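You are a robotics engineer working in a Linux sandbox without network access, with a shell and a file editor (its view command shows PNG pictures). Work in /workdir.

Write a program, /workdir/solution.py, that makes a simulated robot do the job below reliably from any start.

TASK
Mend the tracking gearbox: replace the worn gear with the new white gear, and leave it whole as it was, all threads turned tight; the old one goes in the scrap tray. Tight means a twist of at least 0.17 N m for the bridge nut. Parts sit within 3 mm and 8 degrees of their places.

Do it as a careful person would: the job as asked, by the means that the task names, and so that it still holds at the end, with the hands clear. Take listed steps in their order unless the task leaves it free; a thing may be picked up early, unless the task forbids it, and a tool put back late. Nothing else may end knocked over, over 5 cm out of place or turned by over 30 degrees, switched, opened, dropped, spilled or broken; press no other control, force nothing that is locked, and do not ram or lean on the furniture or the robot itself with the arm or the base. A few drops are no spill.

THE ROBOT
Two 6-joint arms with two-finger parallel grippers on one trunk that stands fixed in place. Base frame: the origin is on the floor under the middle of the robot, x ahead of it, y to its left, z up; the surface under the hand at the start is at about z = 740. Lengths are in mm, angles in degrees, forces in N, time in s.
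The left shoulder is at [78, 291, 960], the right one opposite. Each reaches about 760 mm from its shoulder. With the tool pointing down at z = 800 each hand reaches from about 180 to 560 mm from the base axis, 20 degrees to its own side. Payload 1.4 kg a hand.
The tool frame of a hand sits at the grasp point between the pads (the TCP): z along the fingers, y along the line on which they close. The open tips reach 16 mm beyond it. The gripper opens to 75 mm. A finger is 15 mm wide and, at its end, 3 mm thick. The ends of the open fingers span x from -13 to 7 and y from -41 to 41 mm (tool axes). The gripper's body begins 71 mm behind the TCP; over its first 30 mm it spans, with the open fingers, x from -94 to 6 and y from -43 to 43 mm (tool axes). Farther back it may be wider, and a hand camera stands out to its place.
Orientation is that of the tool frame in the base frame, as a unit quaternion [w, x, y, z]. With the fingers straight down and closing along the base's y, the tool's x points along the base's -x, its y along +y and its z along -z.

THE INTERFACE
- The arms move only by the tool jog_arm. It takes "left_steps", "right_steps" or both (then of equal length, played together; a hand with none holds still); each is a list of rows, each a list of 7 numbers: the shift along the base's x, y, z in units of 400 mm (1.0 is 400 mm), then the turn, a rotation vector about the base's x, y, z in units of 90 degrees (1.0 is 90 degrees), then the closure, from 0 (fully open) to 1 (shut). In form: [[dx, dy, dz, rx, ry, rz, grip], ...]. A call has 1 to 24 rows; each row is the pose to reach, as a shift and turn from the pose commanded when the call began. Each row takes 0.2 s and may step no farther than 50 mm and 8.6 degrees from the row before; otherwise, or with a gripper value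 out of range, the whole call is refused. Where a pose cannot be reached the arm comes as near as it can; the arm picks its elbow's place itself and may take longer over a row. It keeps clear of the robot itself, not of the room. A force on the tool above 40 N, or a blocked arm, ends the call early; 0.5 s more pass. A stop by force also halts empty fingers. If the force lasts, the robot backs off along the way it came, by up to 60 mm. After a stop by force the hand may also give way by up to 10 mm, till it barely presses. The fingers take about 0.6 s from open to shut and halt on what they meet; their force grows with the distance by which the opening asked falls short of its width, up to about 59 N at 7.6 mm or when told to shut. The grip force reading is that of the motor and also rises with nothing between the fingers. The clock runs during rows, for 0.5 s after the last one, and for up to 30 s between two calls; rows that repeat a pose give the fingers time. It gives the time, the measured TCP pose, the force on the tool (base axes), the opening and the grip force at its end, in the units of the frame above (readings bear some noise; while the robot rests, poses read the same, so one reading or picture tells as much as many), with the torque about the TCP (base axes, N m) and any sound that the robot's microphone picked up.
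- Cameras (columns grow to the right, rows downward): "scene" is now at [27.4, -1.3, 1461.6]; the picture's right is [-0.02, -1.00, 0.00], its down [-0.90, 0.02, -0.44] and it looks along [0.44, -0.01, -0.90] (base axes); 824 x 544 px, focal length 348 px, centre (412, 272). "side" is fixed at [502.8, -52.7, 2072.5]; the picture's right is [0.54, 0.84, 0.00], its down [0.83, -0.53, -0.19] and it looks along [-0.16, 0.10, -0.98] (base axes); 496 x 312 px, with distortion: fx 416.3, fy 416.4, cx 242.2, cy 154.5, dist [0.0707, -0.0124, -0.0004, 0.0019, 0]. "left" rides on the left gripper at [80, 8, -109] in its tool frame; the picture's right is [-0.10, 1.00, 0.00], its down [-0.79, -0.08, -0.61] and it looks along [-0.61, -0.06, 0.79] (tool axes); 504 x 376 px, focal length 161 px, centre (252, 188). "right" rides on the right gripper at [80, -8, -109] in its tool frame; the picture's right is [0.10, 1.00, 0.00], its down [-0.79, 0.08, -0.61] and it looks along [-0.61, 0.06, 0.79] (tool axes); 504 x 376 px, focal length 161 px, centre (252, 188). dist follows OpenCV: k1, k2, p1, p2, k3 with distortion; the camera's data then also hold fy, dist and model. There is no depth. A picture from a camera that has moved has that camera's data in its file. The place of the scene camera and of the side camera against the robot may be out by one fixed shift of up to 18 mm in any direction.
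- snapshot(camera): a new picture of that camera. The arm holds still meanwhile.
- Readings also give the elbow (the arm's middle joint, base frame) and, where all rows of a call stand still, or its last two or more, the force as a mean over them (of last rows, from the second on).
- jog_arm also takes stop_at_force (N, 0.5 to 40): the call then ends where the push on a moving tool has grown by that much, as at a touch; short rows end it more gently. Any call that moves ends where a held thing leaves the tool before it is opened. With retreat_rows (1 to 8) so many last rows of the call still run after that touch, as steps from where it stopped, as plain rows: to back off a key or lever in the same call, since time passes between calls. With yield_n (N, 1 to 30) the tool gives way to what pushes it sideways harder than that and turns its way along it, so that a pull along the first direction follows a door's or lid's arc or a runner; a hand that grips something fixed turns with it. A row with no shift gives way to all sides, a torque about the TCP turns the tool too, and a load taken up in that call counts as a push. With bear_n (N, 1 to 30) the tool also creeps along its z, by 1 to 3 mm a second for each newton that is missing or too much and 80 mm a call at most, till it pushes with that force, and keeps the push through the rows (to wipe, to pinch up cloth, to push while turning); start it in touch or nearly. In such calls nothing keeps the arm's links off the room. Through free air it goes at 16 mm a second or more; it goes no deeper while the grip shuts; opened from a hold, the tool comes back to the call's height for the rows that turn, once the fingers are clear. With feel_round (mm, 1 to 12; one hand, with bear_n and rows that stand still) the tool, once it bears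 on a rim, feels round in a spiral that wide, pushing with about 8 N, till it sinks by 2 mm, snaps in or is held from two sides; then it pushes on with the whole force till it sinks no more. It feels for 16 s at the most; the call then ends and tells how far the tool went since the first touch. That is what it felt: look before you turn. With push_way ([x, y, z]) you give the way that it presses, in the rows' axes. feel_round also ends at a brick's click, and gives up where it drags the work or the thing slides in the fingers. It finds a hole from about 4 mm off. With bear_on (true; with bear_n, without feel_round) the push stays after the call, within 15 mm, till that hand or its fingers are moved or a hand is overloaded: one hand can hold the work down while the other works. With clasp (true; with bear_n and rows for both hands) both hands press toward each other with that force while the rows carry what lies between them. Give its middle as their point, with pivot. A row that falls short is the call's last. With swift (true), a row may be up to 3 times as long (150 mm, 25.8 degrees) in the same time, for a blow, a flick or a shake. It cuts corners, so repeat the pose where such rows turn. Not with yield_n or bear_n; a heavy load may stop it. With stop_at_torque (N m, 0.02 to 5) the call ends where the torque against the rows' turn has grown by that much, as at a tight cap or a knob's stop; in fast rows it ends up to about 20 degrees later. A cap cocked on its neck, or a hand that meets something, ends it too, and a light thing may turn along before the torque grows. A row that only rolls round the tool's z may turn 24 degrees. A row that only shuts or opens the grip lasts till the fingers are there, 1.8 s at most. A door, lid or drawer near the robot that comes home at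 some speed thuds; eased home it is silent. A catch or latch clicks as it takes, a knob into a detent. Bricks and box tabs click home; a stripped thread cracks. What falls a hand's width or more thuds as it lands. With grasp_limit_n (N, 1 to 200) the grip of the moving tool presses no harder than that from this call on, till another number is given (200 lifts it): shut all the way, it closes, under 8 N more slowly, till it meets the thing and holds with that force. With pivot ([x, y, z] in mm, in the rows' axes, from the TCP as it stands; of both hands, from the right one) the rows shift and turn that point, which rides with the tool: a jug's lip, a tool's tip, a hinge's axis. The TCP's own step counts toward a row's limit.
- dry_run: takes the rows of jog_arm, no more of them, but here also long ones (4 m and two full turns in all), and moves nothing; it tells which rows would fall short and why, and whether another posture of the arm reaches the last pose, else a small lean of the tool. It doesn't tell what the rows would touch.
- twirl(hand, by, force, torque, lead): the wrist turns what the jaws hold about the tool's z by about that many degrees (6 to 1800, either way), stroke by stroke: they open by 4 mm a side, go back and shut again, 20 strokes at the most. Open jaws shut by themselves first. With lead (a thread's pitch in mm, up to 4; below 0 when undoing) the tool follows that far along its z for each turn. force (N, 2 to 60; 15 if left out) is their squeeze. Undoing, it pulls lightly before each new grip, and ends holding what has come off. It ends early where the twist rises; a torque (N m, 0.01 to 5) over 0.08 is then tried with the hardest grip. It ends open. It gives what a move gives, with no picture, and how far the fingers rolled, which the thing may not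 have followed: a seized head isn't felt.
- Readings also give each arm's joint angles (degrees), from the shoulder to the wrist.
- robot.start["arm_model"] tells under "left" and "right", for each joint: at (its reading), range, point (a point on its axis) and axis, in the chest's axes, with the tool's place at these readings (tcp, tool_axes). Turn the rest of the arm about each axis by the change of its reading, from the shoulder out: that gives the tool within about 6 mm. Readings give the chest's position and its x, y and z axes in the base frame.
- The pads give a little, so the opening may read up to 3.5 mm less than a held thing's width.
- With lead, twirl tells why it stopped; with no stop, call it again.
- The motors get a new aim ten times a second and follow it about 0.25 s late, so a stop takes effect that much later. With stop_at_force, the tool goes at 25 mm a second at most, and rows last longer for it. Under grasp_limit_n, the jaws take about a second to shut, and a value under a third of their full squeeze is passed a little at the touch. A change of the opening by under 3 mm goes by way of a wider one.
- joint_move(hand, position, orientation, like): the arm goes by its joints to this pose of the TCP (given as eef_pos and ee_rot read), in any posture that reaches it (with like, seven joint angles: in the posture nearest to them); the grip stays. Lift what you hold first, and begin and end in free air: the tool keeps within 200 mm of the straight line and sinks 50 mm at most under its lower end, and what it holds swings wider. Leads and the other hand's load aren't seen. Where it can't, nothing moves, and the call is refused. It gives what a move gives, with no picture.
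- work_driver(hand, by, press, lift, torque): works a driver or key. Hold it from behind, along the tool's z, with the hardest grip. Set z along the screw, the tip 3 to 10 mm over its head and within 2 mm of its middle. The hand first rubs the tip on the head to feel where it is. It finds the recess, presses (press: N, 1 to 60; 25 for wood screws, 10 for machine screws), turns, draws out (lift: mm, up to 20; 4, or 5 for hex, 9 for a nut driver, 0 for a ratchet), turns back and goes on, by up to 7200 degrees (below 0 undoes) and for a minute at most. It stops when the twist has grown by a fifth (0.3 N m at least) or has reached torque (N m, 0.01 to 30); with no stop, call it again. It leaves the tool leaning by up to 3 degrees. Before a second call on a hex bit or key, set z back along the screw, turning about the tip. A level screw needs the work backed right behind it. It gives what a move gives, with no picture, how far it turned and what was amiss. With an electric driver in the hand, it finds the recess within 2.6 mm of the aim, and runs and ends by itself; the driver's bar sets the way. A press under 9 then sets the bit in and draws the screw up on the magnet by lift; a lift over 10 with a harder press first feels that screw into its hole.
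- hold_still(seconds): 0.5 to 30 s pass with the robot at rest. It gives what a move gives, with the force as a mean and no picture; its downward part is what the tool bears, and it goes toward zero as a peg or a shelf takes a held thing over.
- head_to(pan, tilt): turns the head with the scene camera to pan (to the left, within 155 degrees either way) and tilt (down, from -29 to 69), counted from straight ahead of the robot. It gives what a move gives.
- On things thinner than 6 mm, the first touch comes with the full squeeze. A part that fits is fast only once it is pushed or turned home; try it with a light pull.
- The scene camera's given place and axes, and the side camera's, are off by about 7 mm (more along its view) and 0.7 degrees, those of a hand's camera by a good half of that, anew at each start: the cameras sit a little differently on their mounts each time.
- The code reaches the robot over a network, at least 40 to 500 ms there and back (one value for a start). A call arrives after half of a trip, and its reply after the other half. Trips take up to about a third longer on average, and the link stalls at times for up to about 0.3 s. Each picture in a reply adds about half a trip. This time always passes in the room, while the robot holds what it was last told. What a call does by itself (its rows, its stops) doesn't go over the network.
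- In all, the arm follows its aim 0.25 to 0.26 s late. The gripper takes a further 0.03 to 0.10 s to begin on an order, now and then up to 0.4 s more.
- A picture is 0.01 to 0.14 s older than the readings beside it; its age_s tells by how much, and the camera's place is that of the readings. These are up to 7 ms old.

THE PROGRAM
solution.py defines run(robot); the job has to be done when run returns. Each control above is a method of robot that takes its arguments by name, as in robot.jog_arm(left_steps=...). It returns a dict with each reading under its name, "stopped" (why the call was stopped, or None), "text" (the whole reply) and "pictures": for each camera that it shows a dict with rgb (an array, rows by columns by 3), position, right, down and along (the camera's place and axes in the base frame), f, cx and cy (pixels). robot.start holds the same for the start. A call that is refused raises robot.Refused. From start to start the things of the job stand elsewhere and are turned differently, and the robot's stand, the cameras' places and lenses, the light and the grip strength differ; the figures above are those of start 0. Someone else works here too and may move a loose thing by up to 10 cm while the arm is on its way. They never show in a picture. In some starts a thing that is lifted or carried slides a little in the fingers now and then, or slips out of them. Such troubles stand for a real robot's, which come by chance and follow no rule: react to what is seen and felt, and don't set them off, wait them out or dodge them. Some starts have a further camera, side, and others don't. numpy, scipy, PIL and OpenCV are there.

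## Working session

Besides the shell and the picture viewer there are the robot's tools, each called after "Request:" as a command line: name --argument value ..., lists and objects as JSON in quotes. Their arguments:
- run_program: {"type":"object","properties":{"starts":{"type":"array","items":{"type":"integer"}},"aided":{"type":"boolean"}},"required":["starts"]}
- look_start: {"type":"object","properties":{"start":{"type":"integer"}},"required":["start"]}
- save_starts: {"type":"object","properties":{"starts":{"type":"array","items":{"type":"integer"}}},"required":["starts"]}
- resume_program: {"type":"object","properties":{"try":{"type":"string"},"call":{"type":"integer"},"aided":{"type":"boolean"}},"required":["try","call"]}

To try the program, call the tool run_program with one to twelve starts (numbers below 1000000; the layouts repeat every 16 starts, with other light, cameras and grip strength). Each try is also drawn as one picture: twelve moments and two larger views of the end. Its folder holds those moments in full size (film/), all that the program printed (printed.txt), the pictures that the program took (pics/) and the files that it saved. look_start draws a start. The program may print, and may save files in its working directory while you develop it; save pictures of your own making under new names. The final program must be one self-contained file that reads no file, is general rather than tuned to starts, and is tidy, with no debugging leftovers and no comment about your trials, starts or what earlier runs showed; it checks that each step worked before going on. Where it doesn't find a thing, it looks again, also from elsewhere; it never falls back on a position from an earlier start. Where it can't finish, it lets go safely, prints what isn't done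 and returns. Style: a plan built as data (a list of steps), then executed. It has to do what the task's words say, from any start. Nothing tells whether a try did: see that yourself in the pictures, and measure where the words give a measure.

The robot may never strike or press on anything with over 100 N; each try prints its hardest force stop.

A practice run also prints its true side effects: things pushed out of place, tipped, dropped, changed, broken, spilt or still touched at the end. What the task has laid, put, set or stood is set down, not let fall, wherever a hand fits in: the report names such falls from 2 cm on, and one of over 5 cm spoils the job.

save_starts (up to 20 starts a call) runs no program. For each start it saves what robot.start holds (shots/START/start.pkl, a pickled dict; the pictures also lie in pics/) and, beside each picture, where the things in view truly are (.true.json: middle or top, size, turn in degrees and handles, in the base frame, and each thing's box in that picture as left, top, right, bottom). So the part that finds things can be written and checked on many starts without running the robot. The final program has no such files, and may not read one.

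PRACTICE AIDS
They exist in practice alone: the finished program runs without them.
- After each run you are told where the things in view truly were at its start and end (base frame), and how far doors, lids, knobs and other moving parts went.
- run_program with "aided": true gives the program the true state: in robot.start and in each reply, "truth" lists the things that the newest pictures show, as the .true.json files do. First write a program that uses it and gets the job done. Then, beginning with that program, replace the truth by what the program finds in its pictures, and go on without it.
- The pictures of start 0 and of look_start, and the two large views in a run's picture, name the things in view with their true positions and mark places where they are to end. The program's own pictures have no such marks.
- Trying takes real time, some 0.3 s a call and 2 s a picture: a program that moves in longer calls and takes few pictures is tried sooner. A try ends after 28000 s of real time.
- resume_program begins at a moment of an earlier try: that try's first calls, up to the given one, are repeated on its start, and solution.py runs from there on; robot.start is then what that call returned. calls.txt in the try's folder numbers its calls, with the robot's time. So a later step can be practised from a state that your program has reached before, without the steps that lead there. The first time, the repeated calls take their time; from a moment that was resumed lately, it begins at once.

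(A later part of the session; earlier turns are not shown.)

```bash
cd /workdir/dev; cat src/f_grips.py src/g_job.py
```

```text
# ---------------------------------------------------------------- choosing grips and spots

SLACK = 14.0  # how much wider than a part the fingers open round it

# lean: about the closing line; side: the tool's yaw against a long part's (both in degrees).
Grip = namedtuple("Grip", "hand lean side", defaults=[None])


def grip_pose(place, kind, yaw, lean):
    """The tool's pose for holding a part that stands at the place; yaw and lean in degrees."""
    rotation = place[:3, :3] @ level(place)[:3, :3].T @ pointing_down(yaw, lean)
    tips = apply(place, (0, 0, kind.tips + 5 * np.sin(np.radians(lean))))
    return pose(rotation, tips - rotation @ (1 - lean / 12, 0, TIP))


class Planner(Bench):
    """Chooses hands, grips and spots on the board by reach and by clearance."""

    def awkwardness(self, name, grip, place, yaw):
        """The cost of holding a part so; infinite where the arm or the room forbids it."""
        hand, target = grip.hand, grip_pose(place, KINDS[name], yaw, grip.lean)
        room = hand.room_at(target)
        if room > 6:
            room = min(room, hand.room_at(shift(z=self.safe_height - target[2, 3]) @ target) + 3)
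        if room <= 6:
            return np.inf
        points = apply(target, hand_points(KINDS[name].width + SLACK))
        gap = clearance(points, self.obstacles([name]) + [(self.board, BEHIND_BOARD)])
        if gap < 2 or points[-45:, 2].min() < self.board[2, 3] + 8:
            return np.inf
        return max(0, 22 - room) + 3 * max(0, 7 - gap) + 0.02 * hand.reach(place)

    def rate(self, name, grip, place):
        """The least cost of a grip on a part at the place, and the tool's yaw that gives it."""
        if grip.side:
            yaw = np.degrees(heading(place)) + grip.side
            return self.awkwardness(name, grip, place, yaw), yaw
        bearing, best = grip.hand.bearing(place), (np.inf, 0.0)
        for aside in (0, 20, -20, 45, -45, 70, -70, 95, -95):
            if 0.02 * grip.hand.reach(place) + 0.06 * abs(aside) < best[0]:
                best = min(best, (self.awkwardness(name, grip, place, bearing + aside) + 0.06 * abs(aside), bearing + aside))
        return best

    def yaw_for(self, name, grip, place):
        cost, yaw = self.rate(name, grip, place)
        if cost == np.inf:
            raise Trouble(f"the {grip.hand.side} hand cannot hold the {name} there")
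        return yaw

    def choose_grips(self, name, places, count=1):
        """The best grips that serve at all of the part's places, each with its cost."""
        found = []
        for lean in (10, 18, 26, 34, 42):
            for hand in self.hands:
                for side in (None,) if KINDS[name].solids[0].round else (-90, 90):
                    grip, cost = Grip(hand, lean, side), 0.5 * lean + 3 * (hand is not self.hand)
                    limit = found[-1][0] if len(found) == count else np.inf
                    for place in places:
                        cost += self.rate(name, grip, place)[0] if cost < limit else 0
                    if cost < limit:
                        found = sorted(found + [(cost, grip)], key=lambda item: item[0])[:count]
        return found

    def choose_swing(self, name):
        """The grip that turns a nut through the longest stroke, and the yaws at that stroke's ends."""
        options = []
        for hand in self.hands:
            bearing = hand.bearing(self.seat(name))
            for lean in (8, 16, 24, 32):
                def fits(aside):
                    return hand.room_at(grip_pose(self.seat(name, 25), KINDS[name], bearing + aside, lean)) > 9
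                reaches = [next((aside - 10 for aside in range(0, 101, 10) if not fits(way * aside)), 100)
                           for way in (-1, 1)]
                if sum(reaches) >= 60:
                    options.append((2 * lean - sum(reaches) + 0.1 * hand.reach(self.seat(name)),
                                    Grip(hand, lean), bearing - reaches[0], bearing + reaches[1]))
        if not options:
            raise Trouble(f"no hand can turn the {name}")
        return min(options, key=lambda option: option[0])[1:]

    def free_spots(self, name):
        """Places on the board where the part would lie clear of everything; one is kept for the plate."""
        solids, others, spots = KINDS[name].solids, self.obstacles([name]), []
        if name != "plate" and "plate" in self.seated:
            others.append((self.choose_move("plate", self.seat("plate"))[1], PLATE))
        shape = np.vstack([footprint(solids, 14) * (1, 1, 0) + height * UP for height in (5, 26)])
        for yaw in (0,) if solids[0].round else (0, -90, 90):
            for x in np.arange(BOARD_X[0] + 25, 100, 12):
                for y in np.arange(-280, 281, 20):
                    spot = self.board @ pose(turn(np.radians(yaw) * UP), (x, y, 0))
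                    points = apply(spot, shape)
                    if self.inside_board(points) > 6 and clearance(points, others) > 16:
                        spots.append(spot)
        return spots

    def choose_move(self, name, source, grip=None, goal=None):
        """A grip for the part at its source (unless it has one) and a free spot that this grip serves too.

        With a goal, some grip must lead on from the spot to there.
        """
        spots, best = self.free_spots(name), (np.inf, None, None)
        for cost, grip in [(0, grip)] if grip else self.choose_grips(name, [source], 6):
            detours = [0.03 * np.linalg.norm(difference(spot, source if goal is None else goal) * (1, 1, 0, 0, 0, 60))
                       + 0.06 * abs(np.clip(reach, 280, 400) - reach) for spot in spots for reach in [grip.hand.reach(spot)]]
            for k in np.argsort(detours)[:40]:
                total = 2 * cost + detours[k]
                total += self.rate(name, grip, spots[k])[0] if total + 7 < best[0] else np.inf
                if total < best[0] and (goal is None or self.choose_grips(name, [spots[k], goal])):
                    best = (total, grip, spots[k])
        if best[1] is None:
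            raise Trouble(f"the {name} cannot be moved to a free spot")
        return best[1:]


# ---------------------------------------------------------------- moving the parts

class Mover(Planner):
    """Picks parts up, sets them down and slides them onto their pins."""
    grip = None  # how the held part is gripped

    def holding_at(self, place, yaw):
        """The tool's pose that brings the held part to the place; a round part is turned to suit the yaw."""
        target = place @ inverse(self.hold)
        if KINDS[self.held].solids[0].round:
            target = twist(np.r_[0, 0, 0, (np.radians(yaw) - heading(target)) * UP], place[:3, 3]) @ target
        return target

    def height_over(self, place):
        """How high the held part's foot is over a place."""
        return self.place(self.held)[2, 3] - place[2, 3]

    def check_grip(self, name):
        if abs(self.hand.gap - KINDS[name].width) > 4:
            raise Trouble(f"the {name} is not between the fingers")

    def reach_for(self, name, grip, yaw):
        """Brings the open fingers round a part, looking on the way."""
        hand, kind = grip.hand, KINDS[name]
        self.call_up(hand)
        hand.closure = 1 - (kind.width + SLACK) / hand.OPEN

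        def target():
            return grip_pose(self.place(name), kind, yaw, grip.lean)
        hand.travel(shift(z=36) @ target(), self.safe_height)
        for stage in range(4):
            view, before = self.look(name in self.seated), self.place(name)
            if name in self.lying and not self.refind(view, hand.camera, name):
                del self.lying[name]
                raise Trouble(f"the {name} is not where it was")
            if np.linalg.norm(difference(self.place(name), before)[:3]) > (5 if stage else 15):
                raise Trouble(f"the {name} has been moved")
            miss = difference(target(), hand.tool)
            self.say("reach", name, miss)
            if stage and np.linalg.norm(miss[:2]) < 2 and abs(miss[2]) < 2:
                return
            hand.glide(target(), 9)

    def take_hold(self, name, grip):
        """Notes that the shut fingers hold a part, which they have centred and squared."""
        self.check_grip(name)
        hold = inverse(self.hand.tool) @ self.place(name)
        hold[1, 3] = 0
        for axis in (2, 1) if grip.side else (2,):
            hold = moved(hold, np.r_[0, 0, 0, np.cross(hold[:3, axis], hold[:3, axis] * (1, 0, 1))])
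        self.held, self.grip, self.hold, self.taken = name, grip, hold, hold
        self.seated.pop(name, None)
        self.lying.pop(name, None)

    def grope(self, target, radius, phase):
        """Circles the held part round the target in a widening spiral."""
        centre = (target @ self.hold)[:3, 3]
        swing = 1 / POSTS[0] / 3 if self.grip.side else 0
        radii, angles = np.r_[np.linspace(0.5, radius, 22), 0, 0], phase + np.arange(24) * 2 * np.pi / 7.3
        steps = radii[:, None] * np.c_[np.cos(angles), np.sin(angles), np.zeros((24, 3)), swing * np.sin(1.45 * angles)]
        self.hand.follow(self.hand.path(twist(step, centre) @ target for step in steps), touching=True)

    def slide(self, yaw, height, slack, tries):
        """Slides the held part along its pin to within slack of a height over its seat, groping if it sticks."""
        name, target = self.held, self.holding_at(self.seat(self.held, height), yaw)
        self.hand.glide(target, 4, touching=True)
        self.unsettle()
        for attempt in range(tries + 1):
            self.check_grip(name)
            self.say("slide", name, height, self.height_over(self.seat(name)), difference(self.hand.tool, target))
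            if abs(self.height_over(self.seat(name, height))) < slack:
                return
            if attempt < tries:
                self.grope(target, 2.5 + 0.5 * attempt, 2.4 * attempt)
        raise Trouble(f"the {name} does not slide on its pin")

    def lift(self):
        """Lifts the held part straight up, clear of everything."""
        self.hand.glide(shift(z=self.safe_height - self.hand.tool[2, 3]) @ self.hand.tool, 6)
        self.check_grip(self.held)
        self.look()

    def pick(self, name, grip):
        kind, seated = KINDS[name], name in self.seated
        yaw = self.yaw_for(name, grip, self.place(name))
        self.reach_for(name, grip, yaw)
        self.hand.follow([0.0])
        self.take_hold(name, grip)
        if seated:
            clear = kind.pin - kind.seat[2] + 4
            for height in np.linspace(kind.lands, clear, int(clear / 20) + 2)[1:]:
                self.slide(yaw, height, 6, 2)
        self.lift()

    def let_go(self):
        """Opens the fingers and draws them up."""
        hand = self.hand
        hand.follow([hand.joints, min(hand.gap + SLACK, hand.OPEN)], touching=True)
        self.held = None
        hand.glide(shift(z=40) @ hand.tool, 10)

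    def put_down(self, spot):
        """Sets the held part down on the spot and lets go; gives a view of it."""
        hand, name = self.hand, self.held
        yaw = self.yaw_for(name, self.grip, spot)
        hand.travel(self.holding_at(shift(z=30) @ spot, yaw), self.safe_height)
        self.look()
        hand.glide(self.holding_at(shift(z=-2.5) @ spot, yaw), 6, touching=True)
        self.check_grip(name)
        self.say("down", name, self.height_over(spot))
        if self.height_over(spot) > 4.5:
            raise Trouble(f"something is in the way of the {name}")
        self.lying[name] = shift(z=-self.height_over(spot)) @ level(self.place(name))
        self.let_go()
        return self.look()

    def park(self, spot=None):
        """Lays the held part on a free spot of the board."""
        name = self.held
        view = self.put_down(self.choose_move(name, level(self.place(name)), self.grip)[1] if spot is None else spot)
        if not self.refind(view, self.hand.camera, name):
            del self.lying[name]
            raise Trouble(f"the {name} does not lie where it was put")

    def fetch(self, name, goal):
        """Picks a part up so that it can go to the goal; one that lies askew or awkwardly is laid elsewhere first."""
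        place = self.locate(name)
        grips = self.choose_grips(name, [place, goal]) if tilt(place) < np.radians(6) else []
        if not grips:
            grip, spot = self.choose_move(name, place, goal=goal)
            self.pick(name, grip)
            self.park(spot)
            grips = self.choose_grips(name, [self.place(name), goal])
        if not grips:
            raise Trouble(f"no hand can take the {name} to its place")
        self.pick(name, grips[0][1])


class Turner(Mover):
    """Turns the nuts, stroke by stroke. Yaws are in degrees; a falling yaw screws a nut down."""
    TORQUE = 0.32  # N m beyond the joints' friction; well over the 0.17 that counts as tight

    def yaw_on(self, name):
        """The tool's yaw, counted without a break across the whole stroke."""
        bearing = self.hand.bearing(self.seat(name))
        return bearing + (np.degrees(heading(self.hand.tool)) - bearing + 180) % 360 - 180

    def circle(self, name, grip, to, step=24.0, pitch=0.0, press=0.0):
        """A joint path round a nut from the present yaw to another, following a thread of that pitch."""
        now = self.yaw_on(name)
        yaws = np.linspace(now, to, int(abs(to - now) / step) + 2)
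        heights = np.clip(self.seated[name] + pitch * (yaws - now) / 360, 0, THREAD) - press * (yaws != now)
        return self.hand.path(grip_pose(self.seat(name, height), KINDS[name], yaw, grip.lean)
                              for yaw, height in zip(yaws, heights))

    def stroke(self, name, grip, to, step=24.0, press=0.0, **options):
        """Shuts the fingers on a nut and turns it to a yaw; tells whether nothing stopped it."""
        before, path = self.yaw_on(name), self.circle(name, grip, to, step, PITCH, press)
        done = self.hand.follow([path[0], 0.0] + path[1:], touching=True, swift=step > 8, **options)
        self.seated[name] += PITCH * (self.yaw_on(name) - before) / 360
        self.unsettle()
        self.say("stroke", name, self.seated[name], done)
        self.check_grip(name)
        return done

    def swing_back(self, name, grip, to):
        """Opens the fingers and takes them round the nut to a yaw."""
        hand = self.hand
        hand.follow([hand.joints, KINDS[name].width + SLACK] + self.circle(name, grip, to), swift=True)
        return self.look(True)

    def comes_off(self, name):
        """Pulls lightly on the gripped nut; tells whether it follows, and goes back down."""
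        hand = self.hand
        before = hand.tool
        hand.glide(shift(z=11) @ before, 4, touching=True)
        rise = hand.tool[2, 3] - before[2, 3]
        self.say("pull", name, rise)
        return rise

    def tighten(self, name, grip, middle):
        """Turns a nut on in small steps; tells whether it came to resist with the full torque."""
        hand, place = self.hand, self.place(name)

        def torque_at(yaw):
            hand.follow(hand.path([grip_pose(place, KINDS[name], yaw, grip.lean)]) * 6, touching=True)
            self.say("torque", name, yaw - middle, self.yaw_on(name) - middle)
            return hand.torque
        self.swing_back(name, grip, middle + 28)
        friction = np.mean([torque_at(middle + 24), torque_at(middle + 20)])
        hand.follow([0.0])
        self.unsettle()
        return any(torque_at(middle + aside) - friction > self.TORQUE for aside in range(12, -30, -4))


# ---------------------------------------------------------------- the steps of the plan

class Job(Turner):
    """Each step goes on from whatever state an earlier attempt has left, and checks its result."""

    def unscrew(self, name):
        """Undoes a nut and lifts it off its stud."""
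        if name not in self.seated:
            return
        grip, low, high = self.choose_swing(name)
        self.call_up(grip.hand)
        for yaw in (high, (low + high) / 2):
            self.hand.travel(grip_pose(self.seat(name, 36), KINDS[name], yaw, grip.lean), self.safe_height)
            self.look()
        self.reach_for(name, grip, low)
        while self.seated[name] < THREAD + 4 * PITCH:
            self.stroke(name, grip, high)
            if self.seated[name] > THREAD + 0.08 * PITCH:
                rise = self.comes_off(name)
                if rise > 5.5:
                    self.take_hold(name, grip)
                    self.hold = self.taken = inverse(self.hand.tool) @ shift(z=rise) @ self.place(name)
                    return self.lift()
            self.swing_back(name, grip, low)
        raise Trouble(f"the {name} does not come off")

    def take_off(self, name):
        """Lays a part of the gearbox on the board."""
        if name != self.held:
            self.locate(name)
        if name in self.seated:
            grip, spot = self.choose_move(name, self.place(name))
            self.pick(name, grip)
            self.park(spot)
        elif name == self.held:
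            self.park()

    def scrap(self, name):
        """Lays a part in the scrap tray."""
        def floor():
            return self.locate("tray") @ shift(z=TRAY[0].high)
        if name != self.held:
            self.fetch(name, floor())
        hand = self.hand
        hand.travel(self.holding_at(shift(z=60) @ floor(), self.yaw_for(name, self.grip, floor())), self.safe_height)
        view, before = self.look(), floor()
        if not self.refind(view, hand.camera, "tray") or np.linalg.norm(difference(floor(), before)[:3]) > 15:
            raise Trouble("the tray has been moved")
        view = self.put_down(floor())
        place, fit = self.fit_part(view, hand.camera, name, self.lying[name], spread((6, 6, 1.5), 0.5), (7, 5, 3, 2.5))
        self.say("scrapped", name, fit.matched, round(fit.share, 2))

    def fit_on(self, name):
        """Puts a part on its pin and lets it go there."""
        kind = KINDS[name]
        if self.held:
            self.park()
        if name not in self.seated:
            self.fetch(name, self.seat(name))
            hand, pin = self.hand, kind.pin - kind.seat[2]
            yaw = self.yaw_for(name, self.grip, self.seat(name))
            hand.travel(self.holding_at(self.seat(name, pin + 16), yaw), self.safe_height)
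            self.look(True)
            hand.glide(self.holding_at(self.seat(name, pin + 4), yaw), 3)
            self.look(True)
            self.slide(yaw, pin - 7, 3.5, 7)
            self.slide(yaw, kind.lands - 3, 5, 3)
            self.seated[name] = kind.lands
            self.let_go()
            self.height_on_pin(self.look(True), name, kind.lands)

    def screw_down(self, name):
        """Runs a nut down its stud and turns it tight."""
        self.fit_on(name)
        grip, low, high = self.choose_swing(name)
        self.reach_for(name, grip, high)
        while self.seated[name] > -3 * PITCH:
            near = self.seated[name] < PITCH * ((high - low) / 360 + 0.3)
            free = self.stroke(name, grip, low, 8 if near else 24, 3.0, stop_at_torque=0.25 if near else 0.4)
            if not free and self.tighten(name, grip, (low + high) / 2):
                self.seated[name] = 0.0
                self.let_go()
                self.height_on_pin(self.look(True), name, 0.0)
                return
            view = self.swing_back(name, grip, high)
            self.height_on_pin(view, name, max(0, self.seated[name]))
        raise Trouble(f"the {name} does not go tight")

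    def withdraw(self):
        """Takes the working hand clear of the work."""
        if self.hand:
            self.rest(self.hand)

    def recover(self):
        """After a step went wrong: frees the hand unless it holds a part, and looks at everything anew."""
        if self.held and abs(self.hand.gap - KINDS[self.held].width) > 4:
            self.held = None
        if self.hand and not self.held:
            self.let_go()
        if self.board is not None:
            self.review()

    def say(self, *words):
        pass


PLAN = [
    ("find the gearbox", Job.survey),
    ("undo the right nut", Job.unscrew, "right nut"),
    ("lay the right nut aside", Job.take_off, "right nut"),
    ("undo the left nut", Job.unscrew, "left nut"),
    ("lay the left nut aside", Job.take_off, "left nut"),
    ("take the plate off", Job.take_off, "plate"),
    ("take the orange gear off", Job.take_off, "orange gear"),
    ("take the blue gear off", Job.take_off, "blue gear"),
    ("put the worn gear in the scrap tray", Job.scrap, "worn gear"),
    ("fit the white gear", Job.fit_on, "white gear"),
    ("put the blue gear back", Job.fit_on, "blue gear"),
    ("put the orange gear back", Job.fit_on, "orange gear"),
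    ("put the plate back", Job.fit_on, "plate"),
    ("put the left nut on", Job.fit_on, "left nut"),
    ("screw the left nut tight", Job.screw_down, "left nut"),
    ("put the right nut on", Job.fit_on, "right nut"),
    ("screw the right nut tight", Job.screw_down, "right nut"),
    ("take the hands clear", Job.withdraw),
]
```

```bash
cd /workdir/dev; cat src/z_dev.py exp/full.py; cat lib.py show.py looks.py
```

```text
# ---------------------------------------------------------------- dev harness
import pickle, time, os
np.set_printoptions(precision=1, suppress=True, linewidth=170)
DEV = {"calls": 0, "log": [], "fits": [], "t0": time.time()}
class Spy:
    def __init__(s, robot): s._r = robot; s.start = robot.start; s.Refused = robot.Refused
    def __getattr__(s, name):
        f = getattr(s._r, name)
        def call(**kw):
            r = f(**kw); DEV["calls"] += 1; DEV["log"].append((DEV["calls"], name, kw, r))
            if "time" in r: DEV["time"] = r["time"]
            for line in r["text"].split("\n"):
                if not line.startswith(("time:", "left_", "right_", "chest", "head pan", "taken", "left joints", "right joints")): print("   NOTE", DEV["calls"], line[:300])
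            if name == "snapshot": DEV["pic"] = DEV["calls"]
            DEV["truth"] = r.get("truth")
            return r
        return call
_fit = View.fit
def _spy_fit(s, guess, solids, others, centre, doubt, *a, **k):
    f = _fit(s, guess, solids, others, centre, doubt, *a, **k)
    DEV["fits"].append(dict(pic=DEV.get("pic"), guess=guess, solids=[tuple(x) for x in solids], others=[(T, [tuple(x) for x in S]) for T, S in others], frame=f.frame, centre=centre, doubt=doubt, matched=f.matched, share=f.share, free=np.packbits(s.free > .5)))
    return f
View.fit = _spy_fit
def mark(job, label):
    st = {k: v for k, v in job.__dict__.items() if k not in ("robot", "hands", "hand")}
    st["hand"] = job.hand.side if job.hand else None
    if st.get("grip"): st["grip"] = (st["grip"].hand.side,) + tuple(st["grip"][1:])
    hs = [dict({k: v for k, v in h.__dict__.items() if k not in ("robot", "chain", "truing")}, _chain=h.chain.__dict__, _truing={k: v for k, v in h.truing.__dict__.items() if k != "chain"}) for h in job.hands]
    pickle.dump((st, hs, DEV["calls"], DEV.get("chassis")), open("state_%d.pkl" % DEV["calls"], "wb"))
    print("MARK %s: call %d, sim %.0f s, real %.0f s" % (label, DEV["calls"], DEV.get("time", 0), time.time() - DEV["t0"]))
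def restore(robot, path):
    st, hs, DEV["calls"], DEV["chassis"] = pickle.load(open(path, "rb"))
    job = Job.__new__(Job); job.__dict__.update(st); job.robot = robot; job.hands = []
    for d in hs:
        h = Hand.__new__(Hand); h.chain = Chain.__new__(Chain); h.chain.__dict__.update(d.pop("_chain")); h.truing = Truing.__new__(Truing); h.truing.__dict__.update(d.pop("_truing")); h.truing.chain = h.chain
        h.__dict__.update(d); h.robot = robot; job.hands.append(h)
    job.hand = {h.side: h for h in job.hands}.get(st["hand"])
    if st.get("grip"): job.grip = Grip({h.side: h for h in job.hands}[st["grip"][0]], *st["grip"][1:])
    return job
def tell(*names):
    for t in DEV.get("truth") or []:
        if t["name"] in names and "centre" in t: print("   truth", t["name"], t["centre"], t.get("yaw"), t.get("tilt"))
def state(h, label=""):
    r = h.reply; s = h.side
    print("  %-12s t=%.0f tool %s F %s M %s gap %.1f grip %.1f lag %s" % (label, r["time"], h.tool[:3,3], r[s+"_force"], r[s+"_moment"], h.gap, r[s+"_gripper_force"], deg(difference(h.chain.forward(h.joints)[0], h.command))))
TRUE_NAMES = {"left nut": "bridge nut", "right nut": "bridge nut", "plate": "bridge plate", "tray": "scrap tray"}
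HALF = {"left nut": 7.4, "right nut": 7.4, "plate": 3, "tray": 12.3}
def truth_of(job, name):
    T = [t for t in DEV.get("truth") or [] if "centre" in t]
    for t in T:
        if t["name"] == "gearbox chassis" and DEV.get("chassis") is None: DEV["chassis"] = np.array(t["centre"]) - (0, 0, 45)
        if t["name"] == "gearbox chassis": DEV["now"] = t
    if name is None:
        t = DEV.get("now")
        return "| chassis moved %s yaw %d tilt %d" % (np.array(t["centre"]) - (0, 0, 45) - DEV["chassis"], t["yaw"] + 90, t["tilt"]) if t else ""
    place = job.place(name)
    if DEV.get("chassis") is None: return ""
    if place is None: return "| unknown; true %s" % [(np.array(t["centre"]) - DEV["chassis"], t["tilt"]) for t in T if t["name"] == TRUE_NAMES.get(name, name)]
    origin = np.array(DEV["now"]["centre"]) - (0, 0, 45) if DEV.get("now") else DEV["chassis"]
    mine = apply(inverse(job.gearbox) @ place, (0, 0, HALF.get(name, 9)))
    T = [t for t in T if t["name"] == TRUE_NAMES.get(name, name)]
    if not T: return "| mine %s" % np.round(mine, 1)
    t = min(T, key=lambda t: np.linalg.norm(np.array(t["centre"]) - origin - mine))
    c = np.array(t["centre"]) - origin
    return "| true %s yaw %d tilt %d err %s mytilt %.1f" % (c.astype(int), t["yaw"], t["tilt"], np.round(mine - c, 1), np.degrees(tilt(place)))
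def _say(job, label, name, *words):
    h = job.hand or job.hands[0]; r = h.reply
    words = [deg(w) if isinstance(w, np.ndarray) and w.shape == (6,) else round(float(w), 2) if isinstance(w, float) else w for w in words]
    print("  %d %s %s" % (DEV["calls"], label, name or ""), *words, "%s gap %.1f Fz %.0f Mz %.2f" % (h.side[0].upper(), h.gap, r[h.side + "_force"][2], r[h.side + "_moment"][2]), truth_of(job, name))
Bench.say = Job.say = _say
def dump():
    for n, name, kw, r in DEV["log"]:
        r.pop("text", None) if not r.get("stopped") else None
    pickle.dump(dict(log=DEV["log"], fits=DEV["fits"]), open("log.pkl", "wb"))
def deg(v): return np.r_[v[:3], np.degrees(v[3:])]
def start_number(): return int(os.getcwd().split("start")[-1])
import traceback, sys
def drive(robot, job, first=0, last=99, hook=None):
    out = sys.stdout; sys.stdout = open("trace.txt", "w", buffering=1); troubles = []
    try:
        for k, (words, step, *what) in list(enumerate(PLAN))[first:last]:
            for attempt in range(4):
                try:
                    if attempt: job.recover()
                    step(job, *what); break
                except Trouble as t:
                    print("TROUBLE", words, t); troubles.append((DEV["calls"], words, str(t))); mark(job, "trouble %d" % k)
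            else:
                print("FAILED", words, troubles, file=out); return
            mark(job, "%d %s" % (k, words))
            if hook: hook(job, k, words)
        print("DONE", DEV.get("time"), troubles, file=out)
    except Exception:
        traceback.print_exc(file=sys.stdout); print("CRASHED", words, sys.exc_info()[1], troubles, file=out)
    finally:
        dump(); sys.stdout = out
def hook(job, k, words):
    if words == "take the blue gear off": job.review()
def run(robot):
    robot = Spy(robot)
    drive(robot, Job(robot), hook=hook)
import glob,os,pickle,json,sys,time
_d=os.path.dirname(os.path.abspath(__file__))
exec(compile(''.join(open(f).read() for f in sorted(glob.glob(_d+'/src/[a-y]_*.py'))),'src','exec'))
from mont import mont,scat
np.set_printoptions(precision=2,suppress=True,linewidth=180)
def start(s): return pickle.load(open(f'/workdir/shots/{s}/start.pkl','rb'))
def truth(s):
    T={}
    for f in glob.glob(f'/workdir/shots/{s}/pics/*.true.json'):
        for t in json.load(open(f))['things']:
            if 'centre' in t: T[t['name']]=t
    return T
from lib import *
from PIL import Image,ImageDraw
def load(run): return pickle.load(open(f'/workdir/runs/{run}/log.pkl','rb'))
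def pictures(L): return {n:list(r['pictures'].values())[0] for n,name,kw,r in L['log'] if name=='snapshot'}
def overlay(pic,fits,scale=2,guess=False,crop=None):
    v=View(pic); im=Image.fromarray(np.asarray(pic['rgb'],np.uint8)); im=im.resize((im.width*scale,im.height*scale),Image.BICUBIC); d=ImageDraw.Draw(im)
    for f in fits:
        v.free=np.unpackbits(f['free'])[:v.free.size].reshape(v.free.shape).astype(np.float32)
        S=[Solid(*x) for x in f['solids']]; O=[(T,[Solid(*x) for x in SS]) for T,SS in f['others']]
        for fr,col in ([(f['guess'],(255,0,255))] if guess else [])+[(f['frame'],(0,255,0))]:
            p,px,n,c=v.visible_edges(fr,S,O)
            for a,b in (px+.5)*scale-.5: d.point((round(a),round(b)),fill=col)
    if crop: im=im.crop([c*scale for c in crop])
    return im
if __name__=='__main__':
    import argparse
    ap=argparse.ArgumentParser(); ap.add_argument('run'); ap.add_argument('pics',nargs='*',type=int); ap.add_argument('-s',type=int,default=1); ap.add_argument('-c',type=int,default=3); ap.add_argument('-g',action='store_true'); ap.add_argument('-n',action='store_true'); ap.add_argument('--crop',type=int,nargs=4)
    a=ap.parse_args(); L=load(a.run); P=pictures(L)
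    ns=a.pics or list(P)
    print(list(P))
    ims=[overlay(P[n],[] if a.n else [f for f in L['fits'] if f['pic']==n],a.s,a.g,a.crop) for n in ns]
    for f in L['fits']:
        if f['pic'] in ns: print(f['pic'],f['solids'][0][1],f['matched'],round(f['share'],2))
    mont(ims,a.c,labels=ns)
from show import *
def states(run):
    fs=sorted(glob.glob(f'/workdir/runs/{run}/state_*.pkl'),key=lambda f:int(f.split('_')[-1][:-4])); return [pickle.load(open(f,'rb')) for f in fs]
def looks(run):
    """per hand: list of dict(call, joints, seen, info, hist)"""
    L=load(run); st,hs,_,_=states(run)[-1]; s=int(run.split('start')[1])
    out={}
    for h in hs:
        side=h['side']; ch=Chain.__new__(Chain); ch.__dict__.update(h['_chain']); rows=[]; last=None; hist=[]
        fits={}
        for f in L['fits']:
            if f['solids'][0][1]=='dark' and f['matched']>=100 and f['share']>.55: fits[f['pic']]=f
        for n,name,kw,r in L['log']:
            if side+'_joint angles' in r:
                q=np.radians(r[side+'_joint angles'])[Chain.JOINTS]; fr,J,_=ch.forward(q); R_=J[:3]
                q=q+R_.T@np.linalg.solve(R_@R_.T+1e4*np.eye(3),np.array(r[side+'_eef_pos'])-fr[:3,3]); last=(q,r,kw); hist.append((n,q))
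            if name=='snapshot' and kw['camera']==side and n in fits:
                T=[t for t in r.get('truth') or [] if t['name']=='gearbox chassis']
                seen=st['gearbox']@inverse(fits[n]['frame'])@inverse(h['mount'])
                rows.append(dict(call=n,q=last[0],r=last[1],kw=last[2],seen=seen,matched=fits[n]['matched'],chassis=T[0]['centre'] if T else None,hist=list(hist[-4:])))
        out[side]=(ch,rows)
    return out
if __name__=='__main__':
    ch,rows=looks(sys.argv[1])[sys.argv[2]]
    e0=None; tr=Truing(ch)
    for r in rows[:int(sys.argv[3])]:
        fr,J,_=ch.forward(r['q']); e=difference(r['seen'],fr)
        dq=np.degrees(np.linalg.solve(J,e))
        print(r['call'],'q',np.degrees(r['q']).round(0),'err',np.r_[e[:3],np.degrees(e[3:])].round(1),'as joints',dq.round(2),'F',r['r'][sys.argv[2]+'_force'])
```

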